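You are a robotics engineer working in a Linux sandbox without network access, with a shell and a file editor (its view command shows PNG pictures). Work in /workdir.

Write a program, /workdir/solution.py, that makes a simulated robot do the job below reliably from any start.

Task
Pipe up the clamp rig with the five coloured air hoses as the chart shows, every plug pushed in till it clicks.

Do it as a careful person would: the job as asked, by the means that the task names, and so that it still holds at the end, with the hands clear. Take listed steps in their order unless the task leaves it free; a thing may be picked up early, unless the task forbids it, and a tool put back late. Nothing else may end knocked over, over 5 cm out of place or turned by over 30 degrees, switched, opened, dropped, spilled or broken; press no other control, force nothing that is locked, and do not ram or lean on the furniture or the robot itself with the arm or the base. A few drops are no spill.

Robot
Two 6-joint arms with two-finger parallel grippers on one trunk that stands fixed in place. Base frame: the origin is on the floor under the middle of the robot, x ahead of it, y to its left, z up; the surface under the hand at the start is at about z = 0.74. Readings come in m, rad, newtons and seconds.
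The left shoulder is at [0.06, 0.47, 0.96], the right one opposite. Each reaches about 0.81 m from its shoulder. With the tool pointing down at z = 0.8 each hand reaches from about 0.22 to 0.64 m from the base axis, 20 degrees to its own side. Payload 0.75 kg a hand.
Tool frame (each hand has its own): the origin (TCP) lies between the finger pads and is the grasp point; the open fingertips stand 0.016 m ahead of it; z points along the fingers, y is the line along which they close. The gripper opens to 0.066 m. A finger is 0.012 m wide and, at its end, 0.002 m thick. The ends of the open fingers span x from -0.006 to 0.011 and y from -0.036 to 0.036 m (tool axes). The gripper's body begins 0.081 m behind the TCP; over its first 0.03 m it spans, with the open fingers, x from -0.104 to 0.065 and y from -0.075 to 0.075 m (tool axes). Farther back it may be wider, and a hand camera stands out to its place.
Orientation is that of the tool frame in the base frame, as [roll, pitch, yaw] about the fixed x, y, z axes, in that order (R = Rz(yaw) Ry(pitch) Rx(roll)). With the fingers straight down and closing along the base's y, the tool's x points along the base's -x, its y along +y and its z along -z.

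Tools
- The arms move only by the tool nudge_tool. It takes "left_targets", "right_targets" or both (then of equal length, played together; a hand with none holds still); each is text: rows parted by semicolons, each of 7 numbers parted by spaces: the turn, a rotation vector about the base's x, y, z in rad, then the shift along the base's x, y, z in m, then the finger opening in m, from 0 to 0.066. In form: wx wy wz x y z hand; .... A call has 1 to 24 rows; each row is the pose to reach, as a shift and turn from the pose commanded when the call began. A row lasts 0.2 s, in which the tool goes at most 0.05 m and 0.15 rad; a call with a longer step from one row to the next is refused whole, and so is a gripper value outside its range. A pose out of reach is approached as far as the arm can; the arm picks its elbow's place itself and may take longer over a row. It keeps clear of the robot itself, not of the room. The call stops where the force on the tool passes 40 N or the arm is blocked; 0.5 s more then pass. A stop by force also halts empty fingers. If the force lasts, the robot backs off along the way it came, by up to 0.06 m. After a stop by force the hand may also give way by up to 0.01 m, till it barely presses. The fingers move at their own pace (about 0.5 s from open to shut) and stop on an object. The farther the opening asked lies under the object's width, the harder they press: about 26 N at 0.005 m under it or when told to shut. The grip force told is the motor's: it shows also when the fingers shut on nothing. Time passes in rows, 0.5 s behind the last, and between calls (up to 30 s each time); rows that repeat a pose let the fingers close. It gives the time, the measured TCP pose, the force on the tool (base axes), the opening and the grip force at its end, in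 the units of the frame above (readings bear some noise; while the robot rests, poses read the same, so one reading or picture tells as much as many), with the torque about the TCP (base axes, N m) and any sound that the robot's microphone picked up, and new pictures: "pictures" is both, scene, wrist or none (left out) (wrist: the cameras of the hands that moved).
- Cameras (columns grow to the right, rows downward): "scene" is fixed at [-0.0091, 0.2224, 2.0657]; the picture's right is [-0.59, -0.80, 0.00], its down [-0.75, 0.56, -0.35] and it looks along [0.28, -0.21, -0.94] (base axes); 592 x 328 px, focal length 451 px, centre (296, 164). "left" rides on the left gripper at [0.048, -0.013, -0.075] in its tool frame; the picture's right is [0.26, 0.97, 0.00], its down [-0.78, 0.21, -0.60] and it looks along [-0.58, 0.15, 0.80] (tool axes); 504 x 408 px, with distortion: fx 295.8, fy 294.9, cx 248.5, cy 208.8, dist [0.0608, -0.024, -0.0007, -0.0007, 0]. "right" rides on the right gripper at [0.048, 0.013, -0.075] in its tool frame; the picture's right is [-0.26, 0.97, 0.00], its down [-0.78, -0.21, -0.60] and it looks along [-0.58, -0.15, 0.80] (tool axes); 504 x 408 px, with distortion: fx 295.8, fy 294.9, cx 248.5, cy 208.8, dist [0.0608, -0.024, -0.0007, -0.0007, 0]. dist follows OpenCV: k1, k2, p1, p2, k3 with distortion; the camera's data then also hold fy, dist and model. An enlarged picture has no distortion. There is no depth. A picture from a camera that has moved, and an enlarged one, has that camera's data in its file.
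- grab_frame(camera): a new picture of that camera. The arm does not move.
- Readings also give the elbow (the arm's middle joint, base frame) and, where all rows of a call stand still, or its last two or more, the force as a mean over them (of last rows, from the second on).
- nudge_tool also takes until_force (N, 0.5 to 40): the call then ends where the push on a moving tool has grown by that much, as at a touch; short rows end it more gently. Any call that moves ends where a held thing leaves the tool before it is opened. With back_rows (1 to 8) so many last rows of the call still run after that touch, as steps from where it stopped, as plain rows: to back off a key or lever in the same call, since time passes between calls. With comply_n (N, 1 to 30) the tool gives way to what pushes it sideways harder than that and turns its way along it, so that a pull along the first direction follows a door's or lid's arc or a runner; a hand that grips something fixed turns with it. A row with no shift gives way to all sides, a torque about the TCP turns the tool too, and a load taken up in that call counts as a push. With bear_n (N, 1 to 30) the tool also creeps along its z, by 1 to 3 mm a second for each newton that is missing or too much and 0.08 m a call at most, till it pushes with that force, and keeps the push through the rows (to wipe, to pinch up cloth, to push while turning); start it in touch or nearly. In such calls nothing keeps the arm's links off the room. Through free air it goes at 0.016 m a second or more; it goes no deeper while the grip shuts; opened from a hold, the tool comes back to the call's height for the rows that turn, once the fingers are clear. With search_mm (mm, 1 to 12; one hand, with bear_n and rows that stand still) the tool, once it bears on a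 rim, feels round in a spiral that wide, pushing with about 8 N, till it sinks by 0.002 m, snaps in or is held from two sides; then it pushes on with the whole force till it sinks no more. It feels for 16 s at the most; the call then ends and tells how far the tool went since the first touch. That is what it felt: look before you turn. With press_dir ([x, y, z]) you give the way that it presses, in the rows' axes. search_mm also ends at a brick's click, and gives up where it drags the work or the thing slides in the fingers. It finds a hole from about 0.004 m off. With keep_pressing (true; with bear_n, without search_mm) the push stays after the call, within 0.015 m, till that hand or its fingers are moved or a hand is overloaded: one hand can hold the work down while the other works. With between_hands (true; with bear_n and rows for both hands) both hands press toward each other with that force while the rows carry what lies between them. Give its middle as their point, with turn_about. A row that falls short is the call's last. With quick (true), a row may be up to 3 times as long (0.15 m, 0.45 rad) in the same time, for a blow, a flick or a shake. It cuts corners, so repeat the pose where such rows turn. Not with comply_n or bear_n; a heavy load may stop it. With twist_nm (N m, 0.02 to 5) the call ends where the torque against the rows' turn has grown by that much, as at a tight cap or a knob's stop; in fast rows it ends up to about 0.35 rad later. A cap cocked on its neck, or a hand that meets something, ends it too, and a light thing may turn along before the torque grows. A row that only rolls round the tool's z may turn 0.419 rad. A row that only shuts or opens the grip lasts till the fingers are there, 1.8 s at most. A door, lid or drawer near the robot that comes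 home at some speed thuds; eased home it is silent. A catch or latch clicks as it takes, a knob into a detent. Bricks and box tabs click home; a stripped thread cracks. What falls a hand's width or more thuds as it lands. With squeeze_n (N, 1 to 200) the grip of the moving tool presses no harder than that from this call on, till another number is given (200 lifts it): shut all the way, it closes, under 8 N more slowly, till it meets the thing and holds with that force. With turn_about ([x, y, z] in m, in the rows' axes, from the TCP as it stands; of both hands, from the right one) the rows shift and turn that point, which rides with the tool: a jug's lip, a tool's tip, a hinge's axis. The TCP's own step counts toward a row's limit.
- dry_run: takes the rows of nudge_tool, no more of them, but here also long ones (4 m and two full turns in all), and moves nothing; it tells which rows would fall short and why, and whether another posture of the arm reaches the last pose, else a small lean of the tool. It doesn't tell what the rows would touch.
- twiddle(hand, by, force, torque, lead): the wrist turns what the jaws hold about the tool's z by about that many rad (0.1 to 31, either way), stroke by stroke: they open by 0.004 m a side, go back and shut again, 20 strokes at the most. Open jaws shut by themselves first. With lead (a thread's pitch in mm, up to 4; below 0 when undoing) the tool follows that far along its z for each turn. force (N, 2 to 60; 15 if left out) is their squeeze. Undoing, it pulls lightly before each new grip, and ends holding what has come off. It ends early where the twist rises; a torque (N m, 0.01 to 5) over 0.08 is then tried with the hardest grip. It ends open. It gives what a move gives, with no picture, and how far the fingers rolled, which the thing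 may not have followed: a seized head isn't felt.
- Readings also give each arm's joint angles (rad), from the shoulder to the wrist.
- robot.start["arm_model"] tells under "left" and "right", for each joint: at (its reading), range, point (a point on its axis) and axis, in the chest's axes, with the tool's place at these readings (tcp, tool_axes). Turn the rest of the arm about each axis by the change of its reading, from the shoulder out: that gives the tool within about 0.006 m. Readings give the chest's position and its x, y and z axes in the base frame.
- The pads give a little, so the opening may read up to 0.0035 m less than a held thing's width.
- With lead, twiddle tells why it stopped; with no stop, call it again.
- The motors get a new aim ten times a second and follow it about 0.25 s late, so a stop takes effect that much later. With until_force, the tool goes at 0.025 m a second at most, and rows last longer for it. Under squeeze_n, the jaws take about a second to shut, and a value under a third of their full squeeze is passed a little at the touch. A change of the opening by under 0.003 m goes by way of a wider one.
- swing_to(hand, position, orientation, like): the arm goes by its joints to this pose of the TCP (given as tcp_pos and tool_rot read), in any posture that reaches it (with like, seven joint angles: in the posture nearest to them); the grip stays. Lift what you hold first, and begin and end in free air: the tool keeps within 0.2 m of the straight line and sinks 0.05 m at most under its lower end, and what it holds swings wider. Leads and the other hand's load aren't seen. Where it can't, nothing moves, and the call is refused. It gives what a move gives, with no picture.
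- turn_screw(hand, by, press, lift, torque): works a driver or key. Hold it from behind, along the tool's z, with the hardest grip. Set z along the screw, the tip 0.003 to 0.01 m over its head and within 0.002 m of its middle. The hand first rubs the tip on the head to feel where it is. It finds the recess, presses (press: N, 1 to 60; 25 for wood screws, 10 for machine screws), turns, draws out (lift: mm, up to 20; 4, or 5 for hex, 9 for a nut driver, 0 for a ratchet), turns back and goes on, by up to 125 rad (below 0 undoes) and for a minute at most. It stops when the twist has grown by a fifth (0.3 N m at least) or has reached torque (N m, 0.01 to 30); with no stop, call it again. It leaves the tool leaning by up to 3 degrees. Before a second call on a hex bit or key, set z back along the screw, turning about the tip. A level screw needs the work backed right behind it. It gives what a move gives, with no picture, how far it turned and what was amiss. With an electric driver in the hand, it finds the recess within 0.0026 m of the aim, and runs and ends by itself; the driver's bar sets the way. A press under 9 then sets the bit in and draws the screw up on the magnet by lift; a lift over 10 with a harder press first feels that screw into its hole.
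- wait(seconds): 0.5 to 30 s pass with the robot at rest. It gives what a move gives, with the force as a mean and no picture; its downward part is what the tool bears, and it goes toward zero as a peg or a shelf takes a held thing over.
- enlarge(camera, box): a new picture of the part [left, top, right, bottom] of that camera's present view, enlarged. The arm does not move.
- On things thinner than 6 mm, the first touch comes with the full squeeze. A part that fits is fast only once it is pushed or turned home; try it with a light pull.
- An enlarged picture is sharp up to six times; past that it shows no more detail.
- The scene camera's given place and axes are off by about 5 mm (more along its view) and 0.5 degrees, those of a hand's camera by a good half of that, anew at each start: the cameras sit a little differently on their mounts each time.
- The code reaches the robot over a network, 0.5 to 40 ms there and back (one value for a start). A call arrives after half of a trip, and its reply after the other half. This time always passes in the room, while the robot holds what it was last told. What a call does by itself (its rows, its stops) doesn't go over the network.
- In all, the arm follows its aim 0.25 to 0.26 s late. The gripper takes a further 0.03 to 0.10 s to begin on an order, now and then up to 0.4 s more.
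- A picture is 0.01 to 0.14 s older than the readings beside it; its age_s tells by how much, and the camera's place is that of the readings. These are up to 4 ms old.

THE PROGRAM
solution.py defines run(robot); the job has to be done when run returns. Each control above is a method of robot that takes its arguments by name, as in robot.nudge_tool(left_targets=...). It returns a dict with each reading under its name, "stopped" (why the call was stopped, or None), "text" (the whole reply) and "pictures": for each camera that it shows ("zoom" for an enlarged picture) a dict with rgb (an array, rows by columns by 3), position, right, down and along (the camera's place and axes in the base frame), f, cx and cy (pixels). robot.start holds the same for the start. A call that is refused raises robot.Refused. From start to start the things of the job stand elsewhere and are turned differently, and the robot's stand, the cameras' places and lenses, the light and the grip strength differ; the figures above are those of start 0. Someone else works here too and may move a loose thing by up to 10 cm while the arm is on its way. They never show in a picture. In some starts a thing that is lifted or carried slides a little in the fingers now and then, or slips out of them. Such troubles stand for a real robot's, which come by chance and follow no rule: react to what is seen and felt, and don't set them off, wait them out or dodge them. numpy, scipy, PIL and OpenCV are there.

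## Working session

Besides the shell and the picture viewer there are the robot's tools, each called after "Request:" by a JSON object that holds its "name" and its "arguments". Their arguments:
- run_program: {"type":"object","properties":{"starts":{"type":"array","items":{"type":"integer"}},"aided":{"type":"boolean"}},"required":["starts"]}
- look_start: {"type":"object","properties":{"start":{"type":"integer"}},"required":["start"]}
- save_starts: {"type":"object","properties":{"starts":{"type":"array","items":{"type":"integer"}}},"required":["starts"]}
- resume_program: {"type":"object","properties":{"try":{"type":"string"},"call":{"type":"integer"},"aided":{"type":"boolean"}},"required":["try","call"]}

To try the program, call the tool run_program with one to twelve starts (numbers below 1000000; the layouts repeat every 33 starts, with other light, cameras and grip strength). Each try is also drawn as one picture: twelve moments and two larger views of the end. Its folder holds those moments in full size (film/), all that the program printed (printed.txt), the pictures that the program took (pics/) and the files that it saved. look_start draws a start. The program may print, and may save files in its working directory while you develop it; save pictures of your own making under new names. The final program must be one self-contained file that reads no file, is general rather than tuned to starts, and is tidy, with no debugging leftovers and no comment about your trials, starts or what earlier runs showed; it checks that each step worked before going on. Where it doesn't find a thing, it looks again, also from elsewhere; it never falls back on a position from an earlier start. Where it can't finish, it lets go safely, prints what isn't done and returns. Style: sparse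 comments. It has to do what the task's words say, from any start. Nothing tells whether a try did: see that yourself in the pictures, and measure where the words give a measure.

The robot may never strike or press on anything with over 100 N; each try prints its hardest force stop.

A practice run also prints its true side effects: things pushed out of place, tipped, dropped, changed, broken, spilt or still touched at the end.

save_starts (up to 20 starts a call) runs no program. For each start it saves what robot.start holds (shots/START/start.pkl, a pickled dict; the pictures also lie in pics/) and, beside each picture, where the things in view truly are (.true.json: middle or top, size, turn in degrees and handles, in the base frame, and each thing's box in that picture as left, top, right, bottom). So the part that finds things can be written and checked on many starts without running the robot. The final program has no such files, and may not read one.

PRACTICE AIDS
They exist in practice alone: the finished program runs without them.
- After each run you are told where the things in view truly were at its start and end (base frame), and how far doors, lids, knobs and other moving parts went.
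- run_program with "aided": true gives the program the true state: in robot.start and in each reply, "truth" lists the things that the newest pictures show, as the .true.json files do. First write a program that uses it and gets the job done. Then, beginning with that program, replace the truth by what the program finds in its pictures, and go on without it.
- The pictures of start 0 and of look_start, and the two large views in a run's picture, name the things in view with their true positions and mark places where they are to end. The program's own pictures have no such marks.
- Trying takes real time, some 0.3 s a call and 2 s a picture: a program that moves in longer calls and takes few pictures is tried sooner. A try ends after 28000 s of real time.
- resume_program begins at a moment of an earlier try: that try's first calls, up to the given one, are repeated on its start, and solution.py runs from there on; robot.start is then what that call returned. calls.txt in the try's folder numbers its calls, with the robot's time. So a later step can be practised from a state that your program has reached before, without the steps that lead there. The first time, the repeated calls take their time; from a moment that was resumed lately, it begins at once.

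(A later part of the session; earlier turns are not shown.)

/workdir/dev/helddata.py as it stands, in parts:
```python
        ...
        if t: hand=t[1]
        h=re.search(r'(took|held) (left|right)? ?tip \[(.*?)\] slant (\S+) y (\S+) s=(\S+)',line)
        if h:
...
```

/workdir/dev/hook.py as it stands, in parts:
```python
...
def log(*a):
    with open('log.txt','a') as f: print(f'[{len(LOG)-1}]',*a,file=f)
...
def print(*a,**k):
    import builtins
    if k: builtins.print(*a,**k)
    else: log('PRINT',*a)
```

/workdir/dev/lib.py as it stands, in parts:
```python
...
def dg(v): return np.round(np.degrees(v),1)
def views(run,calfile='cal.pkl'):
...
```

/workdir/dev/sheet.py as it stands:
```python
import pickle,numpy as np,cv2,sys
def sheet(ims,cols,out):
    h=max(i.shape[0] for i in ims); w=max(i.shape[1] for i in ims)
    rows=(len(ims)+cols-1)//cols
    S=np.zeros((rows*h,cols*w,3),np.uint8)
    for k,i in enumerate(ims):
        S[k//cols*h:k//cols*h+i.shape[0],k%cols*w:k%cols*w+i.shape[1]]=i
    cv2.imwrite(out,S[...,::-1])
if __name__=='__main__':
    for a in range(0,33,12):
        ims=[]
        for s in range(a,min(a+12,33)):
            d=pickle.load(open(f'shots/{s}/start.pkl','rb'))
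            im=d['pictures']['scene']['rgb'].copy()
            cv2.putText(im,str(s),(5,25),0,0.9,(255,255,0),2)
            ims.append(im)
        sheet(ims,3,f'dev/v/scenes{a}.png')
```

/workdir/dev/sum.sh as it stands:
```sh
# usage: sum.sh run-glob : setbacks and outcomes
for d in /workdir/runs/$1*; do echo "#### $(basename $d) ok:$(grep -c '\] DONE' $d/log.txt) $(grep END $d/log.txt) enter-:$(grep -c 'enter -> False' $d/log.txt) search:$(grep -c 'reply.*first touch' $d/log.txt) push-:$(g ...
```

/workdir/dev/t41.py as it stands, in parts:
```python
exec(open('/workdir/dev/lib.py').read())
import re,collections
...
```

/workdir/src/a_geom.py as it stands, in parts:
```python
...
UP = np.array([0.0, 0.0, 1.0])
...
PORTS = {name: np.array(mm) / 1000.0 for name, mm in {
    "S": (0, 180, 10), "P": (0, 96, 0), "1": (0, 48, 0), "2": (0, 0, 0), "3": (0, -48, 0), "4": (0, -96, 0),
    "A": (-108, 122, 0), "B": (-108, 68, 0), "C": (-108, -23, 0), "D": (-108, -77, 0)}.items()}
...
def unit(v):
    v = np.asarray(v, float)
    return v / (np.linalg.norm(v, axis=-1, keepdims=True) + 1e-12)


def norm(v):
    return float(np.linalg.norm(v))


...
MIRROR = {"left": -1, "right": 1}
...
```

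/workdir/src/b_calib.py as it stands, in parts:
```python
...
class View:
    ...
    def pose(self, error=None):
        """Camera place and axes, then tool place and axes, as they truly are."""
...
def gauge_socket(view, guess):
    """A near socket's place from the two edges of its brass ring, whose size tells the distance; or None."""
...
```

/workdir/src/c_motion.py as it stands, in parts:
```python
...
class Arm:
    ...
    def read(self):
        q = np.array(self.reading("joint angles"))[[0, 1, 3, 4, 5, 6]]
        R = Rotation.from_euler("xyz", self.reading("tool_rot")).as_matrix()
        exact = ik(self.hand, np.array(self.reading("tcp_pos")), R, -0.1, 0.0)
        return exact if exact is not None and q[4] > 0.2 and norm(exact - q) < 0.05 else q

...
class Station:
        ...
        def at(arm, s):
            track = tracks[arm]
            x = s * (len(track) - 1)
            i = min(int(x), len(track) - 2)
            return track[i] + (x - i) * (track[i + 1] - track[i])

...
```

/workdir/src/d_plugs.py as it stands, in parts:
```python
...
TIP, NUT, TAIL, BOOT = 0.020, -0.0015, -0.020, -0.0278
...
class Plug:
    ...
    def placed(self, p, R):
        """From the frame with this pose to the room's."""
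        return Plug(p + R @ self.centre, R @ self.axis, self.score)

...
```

View /workdir/runs/024_start17/film.png

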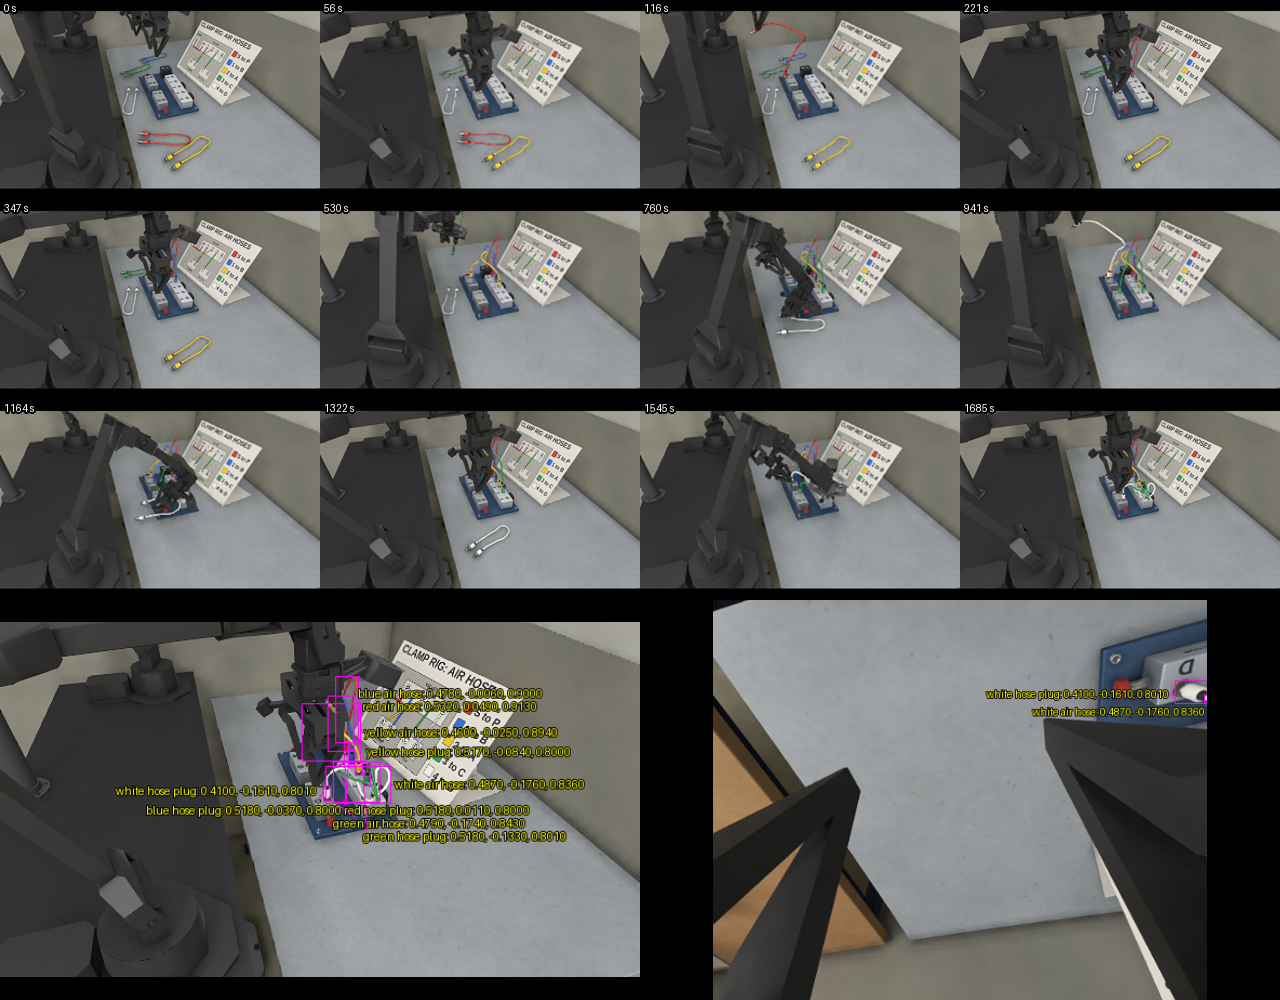

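```bash
cd /workdir; sed -i 's/ | uniq -f1; done/ | uniq -c -f1 | sed "s,^ *1 ,,; s,^ *,,"; done/' dev/sum.sh; cat > dev/ent.py <<'E'
import re,sys,glob
import numpy as np
for d in sorted(glob.glob('/workdir/runs/'+sys.argv[1]+'*')):
    T=re.sub(' +',' ',open(d+'/log.txt').read()).split('\n')
    for i,l in enumerate(T):
        if 'enter -> False' in l:
            b=T[max(0,i-22):i]; held=[x for x in b if ' held ' in x][-1]; so=[x for x in b if 'socket' in x][-1]; run=[x for x in b if 'tip run' in x][-1]
            a=T[i+1:i+22]; went=[x for x in a if 'first touch' in x][0]; h2=[x for x in a if ' held ' in x][:1]; ff=[x for x in a if 'feel_for' in x][:1]; pu=[x for x in a if 'push ->' in x][:1]
            g=lambda p,s:(re.search(p,s) or [0,'?'])[1]
            w=g(r'first touch: (\[.*?\])',went); w=np.round(np.array(eval(w))*1e3,1) if w!='?' else w
            print(d[22:],l.split()[0],held.split()[2][0],l.split()[4],'sl',g(r'slant (\S+)',held),g(r'(s=\S+)',held),'so',g(r'socket (.*)',so),'at',g(r'False \w (\[.*?\])',l),'went',w,'sl',h2 and g(r'slant (\S+)',h2[0]),ff and ff[0].split()[3][0],'end',pu and g(r'push -> \w+ \w (\[.*?\])',pu[0]))
E
python3 dev/ent.py 024 | sed 's/  */ /g; s/\[ /[/g; s/ \]/]/g'
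```

```text
t0 [93] r P sl 57.2 s=0.66 so [-1.9 0.2 0.5] at [0.5 1.1 -1.6] went [-0.7 -1.6 -7.6] sl ? T end [-0.5 -0.6 -12.7]
t11 [197] l B sl 59.1 s=0.62 so [-0.5 0.7 0.] at [0.3 -1. 0.8] went [2. -3.3 -3.3] sl 69.1 F end []
t11 [212] l B sl 69.5 s=0.65 so [-0. -0.1 -0.4] at [-0.4 -0.7 0.8] went [1.6 0.8 -1.3] sl 85.4 F end []
t11 [230] l B sl 85.3 s=0.57 so None at [0.7 -1. 1.] went [-0.9 -0.7 -6.2] sl ? [] end []
t11 [366] l A sl 56.2 s=0.63 so [-0.6 0.4 0.] at [1.3 -0.9 0.3] went [-1.9 -1. -6.8] sl ? T end [-0.1 0.1 -11.3]
t11 [452] l C sl 56.4 s=0.58 so [-1.7 -0.6 0.2] at [-1.3 -0.4 0.3] went [4.7 -1.4 -7.4] sl ? T end [-2.2 0. -11.5]
t11 [551] l D sl 53.4 s=0.48 so [-1.1 0.4 -0.2] at [-1.4 -0.1 0.9] went [0.3 1.5 -2.7] sl 42.0 F end []
t17 [116] l S sl 49.4 s=0.61 so [-0. -0.1 -0.5] at [-0.6 -0.3 -0.9] went [4.8 -0.7 -5.9] sl ? T end [-1.5 0. -11.4]
t17 [727] r 4 sl 54.6 s=0.52 so None at [1.7 0.9 -0.9] went [-3.2 1.7 -5.7] sl ? F end []
t17 [749] r 4 sl 57.3 s=0.58 so None at [-0.2 1.1 -1.2] went [-4.1 -3.3 -5.4] sl ? F end []
t17 [796] l D sl 54.4 s=0.70 so [-0.5 0.3 -0.1] at [-2.3 -1.6 -0.9] went [-2.3 1.4 -2.1] sl 73.2 F end []
t17 [811] l D sl 73.1 s=0.58 so [-0.8 -1.1 0.7] at [-0.4 -0.2 -0.3] went [4. -1.6 -7.6] sl ? F end []
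t22 [531] l D sl 61.4 s=0.63 so [-0.1 -0.3 0.2] at [-2. -1.2 -0.5] went [3.1 0.8 -2.2] sl 72.9 F end []
t22 [548] l D sl 69.9 s=0.57 so [-0.4 -0.2 -0.] at [-0.5 0.2 -0.7] went [2.9 -1.1 -5.9] sl ? T end [-0.9 0.3 -11.6]
t27 [90] r P sl 57.5 s=0.68 so [-0.8 0.9 -0.2] at [-1.2 2.4 -1.3] went [1.2 1.8 -2.1] sl 69.4 F end []
t27 [139] l S sl 49.6 s=0.71 so [0.1 0.1 -0.6] at [-0.1 0.2 -0.8] went [2.1 -3.6 -7.6] sl ? T end [-0.1 0.4 -11.3]
t27 [223] l B sl 50.3 s=0.57 so [0. -0.1 0.1] at [0. -0. -0.8] went [1.2 -3.6 -8.3] sl ? T end [0.1 1.1 -12.7]
t27 [482] l D sl 50.8 s=0.57 so [-0.4 0. 0.1] at [-0.8 -0.5 -0.6] went [4. -1.5 -6.1] sl ? T end [-1.8 0.4 -11.5]
t30 [353] l C sl 50.1 s=0.53 so [0. 0. -0.1] at [-1.7 0.3 -0.4] went [5.1 -1.1 -7.6] sl ? T end [-1.6 1.4 -11.2]
t30 [505] l D sl 50.2 s=0.64 so [-0.1 -0.2 -0.2] at [-2.2 0.4 -0.1] went [-1.4 2. -4.3] sl 78.2 F end []
t30 [522] l D sl 76.3 s=0.67 so [-0.6 0.1 -0.9] at [0.2 -0.1 2.] went [1.3 -2.1 -3.7] sl 105.1 F end []
t5 [479] l D sl 42.5 s=0.56 so [-0.3 -0.5 -0.] at [-0.7 0. -1.5] went [-1.4 2.6 -1.5] sl 38.4 F end []
t8 [364] l C sl 57.1 s=0.58 so [-0.2 0.1 -0.1] at [-0.9 -2.4 -0.6] went [-7. 3.2 -7.8] sl ? T end [-0.6 1.4 -12.3]
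```

```bash
cd /workdir; cat > dev/t42.py <<'E'
# estimated against true offset of the held plug from its socket, at the last socket picture
exec(open('/workdir/dev/lib.py').read())
import re
R_=[]
for d in sorted(glob.glob('runs/'+sys.argv[1]+'*')):
    run=d[5:]; T=re.sub(' +',' ',open(d+'/log.txt').read()).split('\n'); L,cal,V=views(run)
    seated=[np.array(x['centre']) for v in list(V.values())[-6:] for x in v.truth if 'plug' in x['name']]
    o=np.mean([c-PORTS[min(PORTS,key=lambda n:norm(cal.port(n)[:2]-c[:2]))] for c in seated if c[2]<0.815 and c[2]>0.79],axis=0)-[0,0,0.0085]
    for i,l in enumerate(T):
        m=re.search(r'enter -> (\w+) (\w)',l)
        if not m: continue
        port=m[2]; b=T[max(0,i-25):i]
        j=max(k for k,x in enumerate(b) if 'socket' in x); n=int(b[j].split()[0][1:-1]); v=V[n]
        if 'None' in b[j]: continue
        hl=[x for x in b[:j] if ' held ' in x][-1]; hn=int(hl.split()[0][1:-1])
        tip=np.array(re.search(r'tip \[(.*?)\]',hl)[1].split(),float)/1e3; sl,y=np.radians([float(x) for x in re.search(r'slant (\S+) y (\S+)',hl).groups()])
        ax=unit([np.sin(sl),y,np.cos(sl)]); P=Plug(tip-TIP*ax,ax).placed(*v.pose()[2:])
        s=gauge_socket(v,P.at(TIP)-0.009*UP)
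        tr=[x for x in v.truth if 'plug' in x['name'] and norm(x['centre']-P.centre)<0.03 and x['centre'][2]>0.815]
        if s is None or not tr: continue
        tr=min(tr,key=lambda x:norm(x['centre']-P.centre))
        e=(P.centre-s)-(tr['centre']-(o+PORTS[port])); f=unit((s-v.eye)*[1,1,0])
        R_.append((v.hand=='left',m[1]=='True',e@f*1e3,e@np.cross(UP,f)*1e3*-MIRROR[v.hand],e[2]*1e3,tr['tilt'],dg(np.arccos(-P.axis[2])),dg(np.arcsin(unit(v.eye-s)[2])),int(run[9:])))
X=np.array(R_,float); print('cols: fw, side, z, true tilt, est tilt, elevation')
for h in (1,0):
    for ok in (1,0):
        Y=X[(X[:,0]==h)&(X[:,1]==ok)]; print('left' if h else 'right',ok,len(Y),Y[:,2:8].mean(0).round(1),Y[:,2:8].std(0).round(1))
for s in np.unique(X[:,8]):
    print(int(s),*[X[(X[:,8]==s)&(X[:,0]==h)][:,2:6].mean(0).round(1) for h in (1,0)])
print(X[X[:,1]==0][:,[8,0,2,3,4,5]].round(1).tolist())
E
python3 dev/t42.py 024
```

```text
cols: fw, side, z, true tilt, est tilt, elevation
left 1 22 [-0.1 -0.  -0.5  1.9  0.3 31.5] [0.3 0.3 0.3 0.7 0.1 2.6]
left 0 11 [ 0.8  0.1 -0.6  3.3  0.3 26.1] [1.  0.5 0.4 2.  0.2 7.6]
right 1 38 [-0.1 -0.1 -0.3  1.9  0.3 30.6] [0.5 0.3 0.4 0.9 0.2 5.8]
right 0 0 [nan nan nan nan nan nan] [nan nan nan nan nan nan]
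0 [-0.2 -0.2 -0.4  1.3] [-0.4 -0.1 -0.5  1.8]
5 [-0.6  0.3 -0.7  1.4] [ 0.1 -0.2 -0.4  1.5]
8 [ 0.1 -0.1 -0.8  2.3] [-0.1 -0.1 -0.3  2.4]
11 [ 1.1 -0.1 -0.8  4.2] [-0.2  0.1 -0.5  1.7]
17 [ 0.2  0.5 -0.2  2. ] [-0.1 -0.3 -0.4  1.8]
22 [ 0.5 -0.2 -0.2  3. ] [-0.  -0.1 -0.1  1.8]
27 [ 0.2 -0.1 -0.4  2. ] [-0.4 -0.3  0.3  2.5]
30 [ 0.  -0.1 -0.9  2.5] [-0.1  0.  -0.8  2.3]
[[11.0, 1.0, 3.0, -0.2, -1.0, 8.0], [11.0, 1.0, 0.9, 0.1, -0.9, 4.0], [11.0, 1.0, 0.4, -0.1, -1.2, 3.0], [17.0, 1.0, 0.8, 0.3, -0.1, 2.0], [17.0, 1.0, 0.8, 1.2, -0.3, 2.0], [22.0, 1.0, 2.5, 0.5, -0.3, 6.0], [22.0, 1.0, 0.3, -0.4, -0.5, 3.0], [27.0, 1.0, 0.1, -0.3, -0.2, 2.0], [27.0, 1.0, 0.6, -0.7, -0.4, 3.0], [30.0, 1.0, -0.0, -0.3, -1.0, 2.0], [5.0, 1.0, -0.8, 0.4, -1.0, 1.0]]/workdir/dev/t42.py:27: RuntimeWarning: Mean of empty slice.
  Y=X[(X[:,0]==h)&(X[:,1]==ok)]; print('left' if h else 'right',ok,len(Y),Y[:,2:8].mean(0).round(1),Y[:,2:8].std(0).round(1))
numpy/_core/_methods.py:136: RuntimeWarning: invalid value encountered in divide
  ret = um.true_divide(
numpy/_core/_methods.py:222: RuntimeWarning: Degrees of freedom <= 0 for slice
  ret = _var(a, axis=axis, dtype=dtype, out=out, ddof=ddof,
numpy/_core/_methods.py:180: RuntimeWarning: invalid value encountered in divide
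  arrmean = um.true_divide(arrmean, div, out=arrmean,
numpy/_core/_methods.py:211: RuntimeWarning: invalid value encountered in divide
  ret = um.true_divide(
```

```bash
cd /workdir; wc -l src/*.py; cat dev/mk.sh; cat dev/m1.py; cat dev/hook.py | head -80; ls runs | tail -12
```

```text
  115 src/a_geom.py
  278 src/b_calib.py
  248 src/c_motion.py
  295 src/d_plugs.py
  260 src/e_plan.py
  129 src/f_survey.py
  510 src/g_job.py
 1835 total
cd /workdir; cat src/*.py dev/hook.py dev/${1:-m1}.py > solution.py; python3 -m py_compile solution.py && python3 -c "import solution" && echo ok
run0=run
class Enough(Exception): pass
def count(j,t):
    NOW['set']=NOW.get('set',0)+1
    if NOW['set']>13: raise Enough()
wrap(Job,'recover',before=count)
def piped(r,j,col,ports):
    j.station.act('grab_frame',camera='scene')
    log('DONE' if all(p in j.room.seated for p in ports) else 'FAILED',col,NOW['t'],[t['centre'] for t in NOW['truth'] if t['name']==col+' hose plug'])
wrap(Job,'pipe',piped)
def run(robot):
    tap=Tap(robot)
    try: run0(tap)
    except Enough: log('ENOUGH')
    except Exception: log(traceback.format_exc())
    tap.grab_frame(camera='scene'); log('END',NOW['t'])


import pickle, time, traceback, functools
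np.set_printoptions(precision=4,suppress=True,linewidth=220)
LOG=[]; NOW={}
def log(*a):
    with open('log.txt','a') as f: print(f'[{len(LOG)-1}]',*a,file=f)
class Tap:
    def __init__(s,robot):
        s._r=robot; s.start=robot.start; s.Refused=robot.Refused; s.f=open('log.pkl','wb'); s.keep('start',{},robot.start)
    def keep(s,name,k,r):
        LOG.append(name); pickle.dump((name,k,r),s.f); s.f.flush()
        if r.get('pictures'): NOW['truth']=r.get('truth',[])
        if 't' in r: NOW['t']=r['t']
    def __getattr__(s,name):
        def call(**k):
            try: r=getattr(s._r,name)(**k)
            except s.Refused as e: log('REFUSED',name,e); raise
            s.keep(name,k,r)
            extra=[l for l in r['text'].split('\n') if not l.startswith(('left','right','chest','t:','taken','stops so far')) and 'f, cx and cy' not in l]
            if r.get('stopped') or extra: log('   reply',name,r.get('stopped'),str(extra)[:300])
            return r
        return call
def mm(v): return np.round(np.asarray(v)*1e3,1)
def dg(v): return np.round(np.degrees(v),1)
def vs_truth(p,col):
    T=[t for t in NOW.get('truth',[]) if t['name']==col+' hose plug']
    s=f"{mm(p.centre)} tilt {dg(np.arccos(-p.axis[2])):.0f} az {dg(np.arctan2(p.axis[1],p.axis[0])):.0f} s={p.score:.2f}"
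    if T:
        t=min(T,key=lambda t:norm(p.centre-t['centre'])); s+=f" err {mm(p.centre-t['centre'])} ttilt {t['tilt']}"
    return s
def wrap(owner,name,after=None,before=None):
    f=owner[name] if isinstance(owner,dict) else getattr(owner,name)
    def g(*a,**k):
        if before: before(*a,**k)
        r=f(*a,**k)
        if after: after(r,*a,**k)
        return r
    if isinstance(owner,dict): owner[name]=g
    else: setattr(owner,name,g)
def snap(job,what):
    c=job.cal; n=len(LOG)-1
    log('==',what,'t',NOW.get('t'),'cpu',round(time.process_time()))
    pickle.dump(dict(rig=c.rig,error=c.error,mount=c.mount,gain=job.station.gain,seated=job.room.seated,chart=getattr(job.room.chart,"__dict__",None),
        arms={h:(a.command,a.sag,a.opening,a.held and (a.held.centre,a.held.axis)) for h,a in job.arms.items()}),open(f'state{n}.pkl','wb'))
    pickle.dump((c.rig,c.error,c.mount,job.station.gain),open('cal.pkl','wb'))
def restore(job,path):
    S=pickle.load(open(path,'rb')); c=job.cal; c.rig,c.error,c.mount,job.station.gain,job.room.seated=S['rig'],S['error'],S['mount'],S['gain'],S['seated']
    if S.get('chart'): job.room.chart=Chart.__new__(Chart); job.room.chart.__dict__=S['chart']
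    for h,a in job.arms.items():
        a.command,a.sag,a.opening,held=S['arms'][h]; a.held=held and Plug(*held); a.lens.mount=c.mount[h]
def held_s(a): return f"tip {mm(a.held.at(TIP))} slant {dg(np.arctan2(a.held.axis[0],a.held.axis[2]))} y {dg(a.held.axis[1])} s={a.held.score:.2f} w={mm(a.width)}"
wrap(globals(),'find_plugs',lambda r,views,col,*a,**k: r and log('  find',col,len(views),*['| '+vs_truth(p,col) for p in r[:3]]))
wrap(globals(),'gauge_socket',lambda r,v,g: log('  socket',None if r is None else mm(r-g)))
wrap(Job,'refind',lambda r,j,v,col,p: log('  refind',vs_truth(r,col),'moved',mm(r.centre-p.centre)))
wrap(Job,'gauge_held',lambda r,j,a,col,*x: log('  held',a.hand,held_s(a),'|',vs_truth(a.held.placed(*a.pose()),col)))
wrap(Job,'take',lambda r,j,a,*x: log('  took',held_s(a),'F',a.reading('finger_force')),lambda j,a,col,p,side,slant,*x: log(' take',a.hand,'side',np.round(side,2),dg(slant)))
wrap(Job,'share',lambda r,*a: log(' share',[(x.hand,p,dg(l)) for x,p,l in r]))
for n in ('fetch','hand_over','insert'): wrap(Job,n,before=functools.partial(lambda n,j,*a: snap(j,(n,[x for x in a if not isinstance(x,Arm)])),n))
def n0(*a): NOW.update(n=len(LOG))
for n in ('enter','push','pull'): wrap(Stroke,n,functools.partial(lambda n,r,s: log(' ',n,'->',r,s.port,mm(s.arm.tip-s.socket),s.arm.reading('force'),len(LOG)-NOW['n']),n),n0)
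wrap(Stroke,'step',lambda r,s,d,f: log('     tip',mm(s.arm.tip-s.socket),'F',s.arm.reading('force'),f))
wrap(Stroke,'run_up',lambda r,s,h: log('     tip run',mm(s.arm.tip-s.socket),mm(h),'lag',mm(s.lag).round()))
wrap(Job,'feel_for',lambda r,j,s,c: log('  feel_for ->',r,mm(s.arm.tip-s.socket)))
wrap(Arm,'close_in',lambda r,a,p,R: log('  close_in',mm((a.pose()[0]-p)@R),a.way))
wrap(Job,'put_down',before=lambda j,a: log(' put_down',a.hand,mm(a.width)))
wrap(Job,'recover',before=lambda j,t: snap(j,('recover',str(t))))
def print(*a,**k):
    import builtins
    if k: builtins.print(*a,**k)
    else: log('PRINT',*a)
023_start20
023_start27
023_start3
023_start8
024_start0
024_start11
024_start17
024_start22
024_start27
024_start30
024_start5
024_start8
```

```bash
cd /workdir; cat src/g_job.py
```

```text
# ---------------------------------------------------------------- the job

INSIDE = -0.005
SEATED = 0.009


class Stroke:
    """The way down into a socket. Each joint keeps its direction along it, so that its lag repeats and can be learnt."""

    def __init__(self, arm, port, socket, lean):
        self.arm, self.port, self.socket, self.lean = arm, port, socket, lean
        self.way = np.where(self.at(0.0) < self.at(0.02) - 1e-4, -1, 1)
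        self.lag = arm.sag + self.way * arm.band
        self.runs = 0

    def at(self, height):
        return self.arm.reach(*upright_pose(self.arm.held, self.socket + height * UP, self.lean))

    @property
    def height(self):
        return self.arm.tip[2] - self.socket[2]

    @property
    def miss(self):
        return norm((self.arm.tip - self.socket)[:2])

    def run_up(self, height):
        """Draws back a little and comes down to this height."""
        arm, top = self.arm, self.at(height + 0.014)
        slack = self.way * np.maximum(2 * arm.band + 0.005 - np.abs(top - self.at(height)), 0)
        rows = [top - slack] * 2 + [self.at(height + 0.014 * k) - slack * k * k for k in (0.7, 0.45, 0.25, 0.1, 0.03, 0.0)]
        arm.station.play({arm: [q + self.lag for q in rows]})
        self.runs += 1
        self.lag += (arm.command - arm.read() - self.lag) / min(self.runs, 2.5)
        arm.sag = self.lag - self.way * arm.band

    def step(self, down, force):
        """One small step, with the joints set to bear this force straight from below; tells whether the plug followed."""
        arm, height = self.arm, self.height
        J = jacobian(arm.hand, arm.read() + arm.error[:6])
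        lift = J[2] + np.cross(J[3:].T, arm.tip - arm.pose()[0])[:, 2]
        lag = self.lag - 2 * (down < 0) * self.way * arm.band
        arm.station.play({arm: [self.at(height - down) + lag - force * lift / JOINT_STIFFNESS]})
        arm.check_grip()
        return (height - self.height) / down > 0.35

    def enter(self):
        """Leads the tip into the socket's mouth; tells whether it is in."""
        for k in range(5):
            self.run_up(0.003)
            if self.miss < 0.0007 + 0.0002 * k:
                break
        force = 0.0
        while force < 7 and self.height > INSIDE:
            force += 0 if self.step(0.002, force) else 2
        return self.height <= INSIDE

    def push(self):
        """Presses harder wherever the plug stands still, till it clicks or begins to tip over in the fingers."""
        force = 4.0
        while not self.arm.station.clicked and force < 26 and self.height > -0.021 and self.miss < 0.006:
            force += 0 if self.step(0.0025, force) else 3
        return self.arm.station.clicked

    def pull(self):
        """A light pull; tells whether the plug came out."""
        force = 0.0
        while force < 11 and self.height < 0.004:
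            force += 0 if self.step(-0.003, -force) else 3
        return self.height > -0.002

    def withdraw(self):
        self.arm.move(self.arm.pose()[0] + (0.028 - self.height) * UP, step=0.008)


class Job:
    def __init__(self, robot):
        self.station = Station(robot)
        self.cal, self.arms = self.station.cal, self.station.arms
        self.room = Room(self.station)
        self.overview = []
        self.setbacks = 0
        self.tried = []
        self.entered = None

    def other(self, arm):
        return next(a for a in self.arms.values() if a is not arm)

    def park(self, arm):
        q = arm.solve(*park_pose(arm.hand))
        if np.abs(q - arm.read()).max() > 0.08:
            self.room.travel({arm: q}, WIDE)

    # Looking for loose plugs

    def look_from(self, arm, target, eyes, up, pitch=0.2, span=None):
        """A picture of `target` from the first of these places that the camera can reach, enlarged if farther than `span`."""
        for eye in eyes:
            q = arm.solve(*arm.aimed(eye, target, up, pitch), 0.1)
            if q is None or q[4] < 0.2:
                continue
            balls = body(arm, q, WIDE)
            other = self.other(arm)
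            if self.room.gap(balls) > 0.02 and not self.room.brush(balls) and ball_gap(balls, body(other, other.read())) > 0.035:
                try:
                    self.room.travel({arm: q}, WIDE)
                except NoWay:
                    continue
                return arm.look(target, norm(eye - target) / span if span else 1)
        return None

    def look_down(self, arm, target, height, slope=0.0, span=None):
        outward = unit((target - shoulder(arm.hand)) * [1, 1, 0])
        aside = np.cross(UP, outward) * slope
        eyes = [target + (height + h) * (UP + aside + k * outward) for h in (0, 0.06, 0.12, 0.18) for k in (0.1, -0.2, -0.5, -0.8)]
        return self.look_from(arm, target, eyes, -outward, span=span)

    def read_chart(self):
        for hand, back, aside in itertools.product(reversed(HANDS), (0.2, 0.15), (0.0, 0.1, -0.1)):
            arm, chart = self.arms[hand], self.room.chart
            target = self.cal.to_world([0.21, 0.08, 0.07]) if chart is None else chart.at([0.15, 0.16])[0]
            self.park(self.other(arm))
            view = self.look_from(arm, target, [self.cal.to_world([-back, aside - 0.02 * MIRROR[hand], z]) for z in (0.29, 0.33)], -UP, 0.36)
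            found = view and Chart.find(view, self.cal.rig)
            if found:
                self.room.chart = found
                pairs = found.read(view)
                if pairs:
                    return pairs
        raise Halt("the chart couldn't be read")

    def survey(self):
        """Pictures of the table; after a setback also of the rig and round it, from new places."""
        self.overview = []
        shift = 0.03 * min(self.setbacks, 1) * heading(2.4 * self.setbacks)
        for hand, ys in (("left", (0.45, 0.2)), ("right", (-0.45, -0.25, -0.03))):
            arm = self.arms[hand]
            targets = [np.array([0.36 if abs(y) > 0.1 else 0.29, y, TABLE]) + shift for y in ys]
            if self.setbacks:
                targets += [self.cal.to_world([x, 0.04 - y * MIRROR[hand], -0.052]) + shift for x, y in ((-0.08, 0.06), (0.06, 0.18))]
            self.overview += [self.look_down(arm, target, 0.3) for target in targets]
            self.park(arm)
        self.overview = [view for view in self.overview if view]

    def inspect(self):
        """Looks over the rig with the free hands, and strikes off the ports that have come open again."""
        self.station.popped = False
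        for arm in [arm for arm in self.arms.values() if not arm.held]:
            for x, slope in ((-0.08, -0.2), (-0.02, 0.2)):
                view = self.look_down(arm, self.cal.to_world([x, 0.04 - 0.07 * MIRROR[arm.hand], 0]), 0.27, slope)
                for name in [name for name in self.room.seated if view and is_open(view, self.cal.port(name))]:
                    print(f"{self.room.seated.pop(name)} hose: it has come out of port {name}")
            self.park(arm)

    def loose(self, plugs):
        anchor = self.room.anchor
        return [p for p in plugs if all(norm(p.centre - self.cal.port(name) - SEATED * UP) > 0.02 for name in self.room.seated)
                and (anchor is None or norm(p.centre - anchor) < HOSE_LENGTH + 0.04)]

    def locate(self, colour):
        """The loose plugs of one hose, each seen from two near places."""
        low, high = [0.1, -0.8, TABLE + 0.002], [0.8, 0.8, TABLE + (0.12 if self.setbacks else 0.02)]
        leads = distinct(self.loose(plug for view in self.overview for plug in find_plugs([view], colour, low, high)), 0.06)
        leads.sort(key=lambda lead: 0.15 * sum(norm(lead.centre - centre) < 0.04 for _, centre, _ in self.tried) - lead.score
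                   + 0.15 * (self.room.gap((np.r_[lead.centre[:2], TABLE + 0.01][None], 0)) < 0))
        for lead in leads[:5]:
            for arm in sorted(self.arms.values(), key=lambda a: norm(shoulder(a.hand) - lead.centre)):
                views = [self.look_down(arm, lead.centre, 0.2, slope, 0.23) for slope in (-0.25, 0.25)]
                views = [view for view in views if view]
                if views:
                    break
            low, high = (lead.centre - 0.15) * [1, 1, 0] + (TABLE - 0.012) * UP, lead.centre + [0.15, 0.15, 0.08]
            plugs = self.loose(find_plugs(views, colour, low, high))
            plugs = [polish(views, colour, plug) for plug in plugs if plug.score > max(0.35, 0.65 * plugs[0].score)]
            if plugs:
                return plugs[:2]
            self.park(arm)
        raise Halt(f"no loose {colour} plug was found")

    # Gripping

    def refind(self, view, colour, plug):
        found = improve([view], colour, plug, 0.003, 0.1)
        if found.score < 0.45:
            near = find_plugs([view], colour, plug.centre - 0.035, plug.centre + 0.035)
            near = [p for p in near if p.score > 0.42 and p.axis @ plug.axis > 0.8 and norm(p.centre - plug.centre) < 0.03]
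            if not near:
                raise Halt(f"the {colour} plug is no longer where it was")
            found = min(near, key=lambda p: norm(p.centre - plug.centre))
        return polish([view], colour, found)

    def take(self, arm, colour, plug, side, slant, neighbour=None):
        """Grips a plug, looking twice on the way in."""
        opening, shift = 0.028, np.zeros(3)
        if neighbour is not None:
            y = grasp_pose(plug, side, slant)[1][:, 1]
            apart = (neighbour.centre - plug.centre) @ y
            if abs(apart) < 0.034 and norm(neighbour.centre - plug.centre) < 0.05:
                opening = 0.024
                shift = y * np.sign(apart) * min(0, max(abs(apart) / 2, 0.0085) - 0.013)
        depth = self.room.grip_depth(arm, plug, side, slant)
        p, R = grasp_pose(plug, side, slant, depth)
        self.room.travel({arm: arm.reach(p + shift - 0.07 * R[:, 2], R)}, opening)
        plug = self.refind(arm.look(), colour, plug)
        for _ in range(3):
            p, R = grasp_pose(plug, side, slant, depth)
            arm.move(p + shift - 0.03 * R[:, 2], R, step=0.012)
            before, plug = plug, self.refind(arm.look(plug.at(-0.008), 2), colour, plug)
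            if norm(plug.centre - before.centre) < 0.007:
                break
        p = grasp_pose(plug, side, slant, depth)[0] + shift
        for back in (0, 0.025):
            if back:
                arm.move(p - back * R[:, 2], R, step=0.008)
            arm.move(p - 0.007 * R[:, 2], R, step=0.006)
            if arm.close_in(p, R) < 0.003:
                break
        held = plug.within(*arm.pose())
        arm.stay(0.0, 4)
        arm.held = Plug(held.centre * [1, 0, 1], held.axis * [1, 0, 1])
        arm.check_grip()

    def gauge_held(self, arm, colour):
        """Measures how the plug sits between the fingers; returns how far its tip has moved there."""
        arm.check_grip()
        view = arm.look(arm.held.placed(*arm.pose()).at(-0.004), 2.2)
        plug = find_held(view, colour, arm.held)
        if plug.score < 0.33:
            raise BadGrip(arm, "isn't seen")
        before, arm.held = arm.held, plug
        return norm(arm.held.at(TIP) - before.at(TIP))

    def fetch(self, colour, ports):
        """Picks up a loose plug; any grip will do where the right one isn't possible."""
        if not self.overview:
            self.survey()
        plugs = self.locate(colour)
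        good, options = {arm: self.room.slants(arm, ports) for arm in self.arms.values()}, []
        for arm, plug in itertools.product(self.arms.values(), plugs):
            base = norm(shoulder(arm.hand) - plug.centre) - plug.score
            base += 4 * (len(ports) == 1 and not self.room.leans(arm, nominal_hold(), ports[0]))
            for cost, side, slant in self.room.grasps(arm, plug, (44, 50, 56, 63, 80, 95, 115)):
                repeats = sum(0.5 + 1.5 * (a is arm and s @ side > 0.9) for a, c, s in self.tried if norm(c - plug.centre) < 0.02)
                options.append((base + cost + repeats + 2 * (round(np.degrees(slant)) not in good[arm]), arm, plug, side, slant))
        if not options:
            self.tried += [(None, plug.centre, UP) for plug in plugs]
            raise Halt(f"no {colour} plug can be gripped")
        _, arm, plug, side, slant = min(options, key=lambda option: option[0])
        self.tried.append((arm, plug.centre, side))
        self.park(self.other(arm))
        self.take(arm, colour, plug, side, slant, next((p for p in plugs if p is not plug), None))
        p, R = arm.pose()
        arm.move(p + 0.03 * UP, R, step=0.008)
        self.gauge_held(arm, colour)
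        if slant > 1.2:
            raise BadGrip(arm, "has to be laid down better")
        self.room.travel({arm: self.room.lifted(arm, arm.read(), 0.05 if len(ports) == 1 else TABLE + 0.33 - p[2])})

    def hand_over(self, holder, colour, ports):
        """One hand dangles the hose, and the other grips the plug that hangs from it."""
        taker, s = self.other(holder), MIRROR[holder.hand]
        outward = heading(np.radians((0, -30, 25)[self.setbacks % 3]) * s)
        guess = np.array([0.33, -0.15 * s, 0.905])
        self.park(taker)
        self.room.travel({holder: holder.reach(guess - 0.085 * outward + 0.235 * UP, frame(-UP - 0.15 * outward, -outward))}, floor=1.06)
        self.station.act("wait", seconds=4)
        self.gauge_held(holder, colour)
        views = []
        for bearings in ((150, 140, 160), (108, 118, 128)):
            eyes = [guess + d * heading(np.radians(b) * s) + h * UP for h in (0.06, 0.03) for d in (0.23, 0.27) for b in bearings]
            views.append(self.look_from(taker, guess, eyes, -UP, 0.12))
        views = [view for view in views if view]
        plugs = find_plugs(views, colour, guess - [0.13, 0.13, 0.12], guess + [0.13, 0.13, 0.15]) if views else []
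        plugs = [plug for plug in plugs if plug.axis[2] < -0.4 and plug.score > 0.25]
        if not plugs:
            raise Halt(f"the hanging {colour} plug wasn't found")
        plug = polish(views, colour, plugs[0])
        hose, options = trace_hose(views, colour, plug), []
        for cost, side, slant in self.room.grasps(taker, plug, self.room.slants(taker, ports)):
            front = ahead(hose[-4:], *grasp_pose(plug, side, slant))[0].min()
            if front > -0.02 - 0.003 * self.setbacks:
                options.append((cost + 0.5 * angle_between(side, heading(np.radians(120) * s)) + 80 * max(0, 0.008 - front), side, slant))
        if not options:
            raise Halt(f"the hanging {colour} plug can't be gripped")
        _, side, slant = min(options, key=lambda option: option[0])
        self.take(taker, colour, plug, side, slant)
        # Drawing back brings the hose in front of the gripper.
        p, R = taker.pose()
        for back in (0.15, 0.11, 0.07):
            path = taker.line(p + back * unit(side * [1, 1, 0]) + 0.07 * UP, R)
            if path and all(self.room.gap(body(taker, q)) > 0.01 and ball_gap(body(taker, q), body(holder, holder.read())) > 0.01 for q in path):
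                taker.follow(path)
                break
        self.gauge_held(taker, colour)

    # Plugging in

    def share(self, ports):
        """Which holding hand takes which port, and how it leans there; the right hand comes first."""
        holders = [arm for arm in reversed(self.arms.values()) if arm.held]
        plans = []
        for order in itertools.permutations(ports, len(holders)):
            leans = [self.room.leans(arm, arm.held, port) for arm, port in zip(holders, order)]
            if all(leans):
                crossed = len(order) > 1 and PORTS[order[0]][1] > PORTS[order[1]][1]
                plans.append((sum(lean[0][0] for lean in leans) + 2 * crossed, [(a, p, x[0][1]) for a, p, x in zip(holders, order, leans)]))
        if not plans:
            stuck = [arm for arm in holders if not any(self.room.leans(arm, arm.held, port) for port in ports)]
            raise BadGrip((stuck or holders)[-1], "can't be brought to its port")
        return min(plans, key=lambda plan: plan[0])[1]

    def waiting_place(self, arm, port, lean, partner):
        """Joint angles at which the second hand holds its plug near its port, clear of the first hand's work."""
        first, first_port, first_lean = partner
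        socket = self.cal.port(first_port)
        p, R = upright_pose(first.held, socket, first_lean)
        busy = [body(first, q, 0.03) for q in (first.solve(p + d, R) for d in (-0.012 * UP, 0.05 * UP, -0.08 * R[:, 2])) if q is not None]
        options = []
        for away, bearing, height in itertools.product((0, 0.03, 0.06, 0.09, 0.12), (-0.6, 0, 0.6), (0.06, 0.11)):
            tip = self.cal.port(port) + away * heading(lean + bearing) + height * UP
            q = arm.solve(*upright_pose(arm.held, tip, lean))
            if q is not None and q[4] > 0.2:
                balls = body(arm, q)
                apart = min(ball_gap(balls, b) for b in busy)
                if apart > 0.025 and self.room.gap(balls) > 0.015 and norm(tip - socket) < HOSE_LENGTH - 0.07:
                    options.append((norm(tip - socket) * 5 + 30 * max(0, 0.05 - apart) + self.room.brush(balls), q))
        if not options:
            raise Halt("the hands are in each other's way")
        return min(options, key=lambda option: option[0])[1]

    def insert(self, colour, ports):
        plan = self.share(ports)
        arm, port, lean = plan[0]
        socket = self.cal.port(port)
        goals = {arm: arm.reach(*upright_pose(arm.held, socket + 0.05 * UP, lean))}
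        if len(plan) > 1:
            goals[plan[1][0]] = self.waiting_place(*plan[1], plan[0])
        self.room.travel(goals)
        self.station.clicked = False
        for _ in range(3):
            stroke = self.line_up(arm, colour, port, socket, lean)
            socket = stroke.socket
            if stroke.enter() or self.feel_for(stroke, colour):
                self.entered = stroke
                return
            stroke.withdraw()
        raise Halt(f"the {colour} plug didn't go into port {port}")

    def feel_for(self, stroke, colour):
        """Feels round the rim for the socket's mouth; tells whether the tip is in, rather than turned aside in the fingers."""
        arm = stroke.arm
        arm.stay(0.0, bear_n=8, search_mm=4, press_dir=[0, 0, -1])
        self.station.rebase()
        self.gauge_held(arm, colour)
        if stroke.height > INSIDE + 0.001 or stroke.miss > 0.007:
            return self.station.clicked
        stroke.socket = np.r_[(arm.tip + stroke.socket)[:2] / 2, stroke.socket[2]]
        return True

    def line_up(self, arm, colour, port, socket, lean):
        """Brings the tip to just over the socket, as this hand sees both."""
        for _ in range(3):
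            arm.move(*upright_pose(arm.held, socket + 0.024 * UP, lean), step=0.008)
            if self.gauge_held(arm, colour) < 0.002:
                break
        stroke = Stroke(arm, port, socket, lean)
        for height in (0.01, 0.008, 0.006):
            stroke.run_up(height)
            seen = gauge_socket(arm.look(stroke.socket, 3.5), stroke.socket)
            if seen is not None:
                stroke.socket, off = seen, norm(seen - stroke.socket)
                if off < 0.002:
                    break
        return stroke

    def seat(self, colour):
        """Pushes the entered plug home. One that was let go without a click is gripped anew where it stands."""
        stroke = self.entered
        arm, port = stroke.arm, stroke.port
        again = not arm.held and not self.station.clicked
        if again:
            self.entered = None
            self.take(arm, colour, Plug(stroke.socket + 0.012 * UP, -UP), heading(stroke.lean), SLANT)
            self.gauge_held(arm, colour)
            self.entered = stroke = Stroke(arm, port, np.r_[arm.tip[:2], stroke.socket[2]], stroke.lean)
        deep = again and stroke.height < SEATED - TIP + 0.002
        if not (self.station.clicked or stroke.push()):
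            self.gauge_held(arm, colour)
            if stroke.height > INSIDE + 0.002 or arm.held.placed(*arm.pose()).axis[2] > -0.9:
                self.entered = None
                stroke.withdraw()
                raise Halt(f"the {colour} plug missed port {port}")
            if not again:
                raise BadGrip(arm, f"didn't click into port {port}")
            if stroke.pull():
                self.entered = None
                raise Halt(f"the {colour} plug didn't click into port {port}")
            if not deep:
                raise BadGrip(arm, f"is stuck in port {port}")
        self.entered = None
        self.room.seated[port] = colour
        self.let_go(arm)
        self.park(arm)

    # Going on after setbacks

    def let_go(self, arm):
        arm.follow([arm.read()])
        arm.held = None
        arm.stay(RELEASE)
        p, R = arm.pose()
        for way in (-0.08 * R[:, 2], -0.04 * R[:, 2] + 0.04 * UP, 0.05 * UP):
            path = arm.line(p + way, R, 0.012)
            if path:
                arm.follow(path)
                break

    def put_down(self, arm):
        """Lets go, over the table unless something else bears the hose."""
        if arm.width > 0.003 and not self.other(arm).held and not self.entered:
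            for q in self.room.resting_places(arm)[:3]:
                with contextlib.suppress(NoWay):
                    self.room.travel({arm: q})
                    break
        self.let_go(arm)

    def recover(self, trouble):
        holders = [arm for arm in self.arms.values() if arm.held]
        bad = [arm for arm in holders if not HOLD_RANGE[0] < arm.width < HOLD_RANGE[1]]
        if isinstance(trouble, BadGrip):
            bad = [arm for arm in holders if arm in bad or arm is trouble.arm]
        elif self.entered:
            bad = [arm for arm in holders if arm in bad or arm is self.entered.arm]
        elif self.setbacks % 3 == 0:
            bad = bad or holders[:1]
        for arm in bad:
            self.put_down(arm)
        for arm in self.arms.values():
            if not arm.held and not (self.entered and arm is self.entered.arm):
                if arm.opening < WIDE and arm not in bad:
                    self.let_go(arm)
                self.park(arm)
        if self.station.popped and not self.entered:
            self.inspect()
        if not any(arm.held for arm in self.arms.values()):
            self.overview = []

    def step(self, colour, todo):
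        holders = [arm for arm in self.arms.values() if arm.held]
        if self.entered:
            self.seat(colour)
        elif len(holders) == len(todo):
            self.insert(colour, todo)
        elif holders:
            self.hand_over(holders[0], colour, todo)
        else:
            self.fetch(colour, todo)

    def pipe(self, colour, ports):
        """Plugs in both ends of one hose."""
        self.room.hose, self.setbacks, self.tried, trouble = colour, 0, [], None
        while self.setbacks < 10:
            try:
                if trouble:
                    self.recover(trouble)
                    trouble = None
                todo = [port for port in ports if port not in self.room.seated]
                if not todo:
                    return
                self.step(colour, todo)
            except Halt as halt:
                print(f"{colour} hose: {halt}")
                self.setbacks, trouble = self.setbacks + 1, halt
        self.clear_hands()

    def clear_hands(self):
        for arm in self.arms.values():
            for release in (self.put_down, self.let_go):
                if arm.held:
                    with contextlib.suppress(Halt):
                        release(arm)
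        self.entered, self.overview = None, []
        for arm in self.arms.values():
            with contextlib.suppress(Halt):
                self.park(arm)


def run(robot):
    job = Job(robot)
    try:
        calibrate(job.station)
        chart = job.read_chart()
    except Halt as halt:
        print(f"Not done: no hose is plugged in, as {halt}.")
        return
    # From left to right, so that the finished hoses stay out of the way.
    colours = sorted(chart, key=lambda colour: -min(PORTS[port][1] for port in chart[colour]))
    for _ in range(3):
        for colour in colours:
            job.pipe(colour, chart[colour])
        with contextlib.suppress(Halt):
            job.inspect()
        job.clear_hands()
        if len(job.room.seated) == len(PORTS):
            print("All five hoses have clicked in at both ends.")
            return
    for colour in colours:
        for port in set(chart[colour]) - set(job.room.seated):
            print(f"Not done: the {colour} hose isn't in port {port}.")
```

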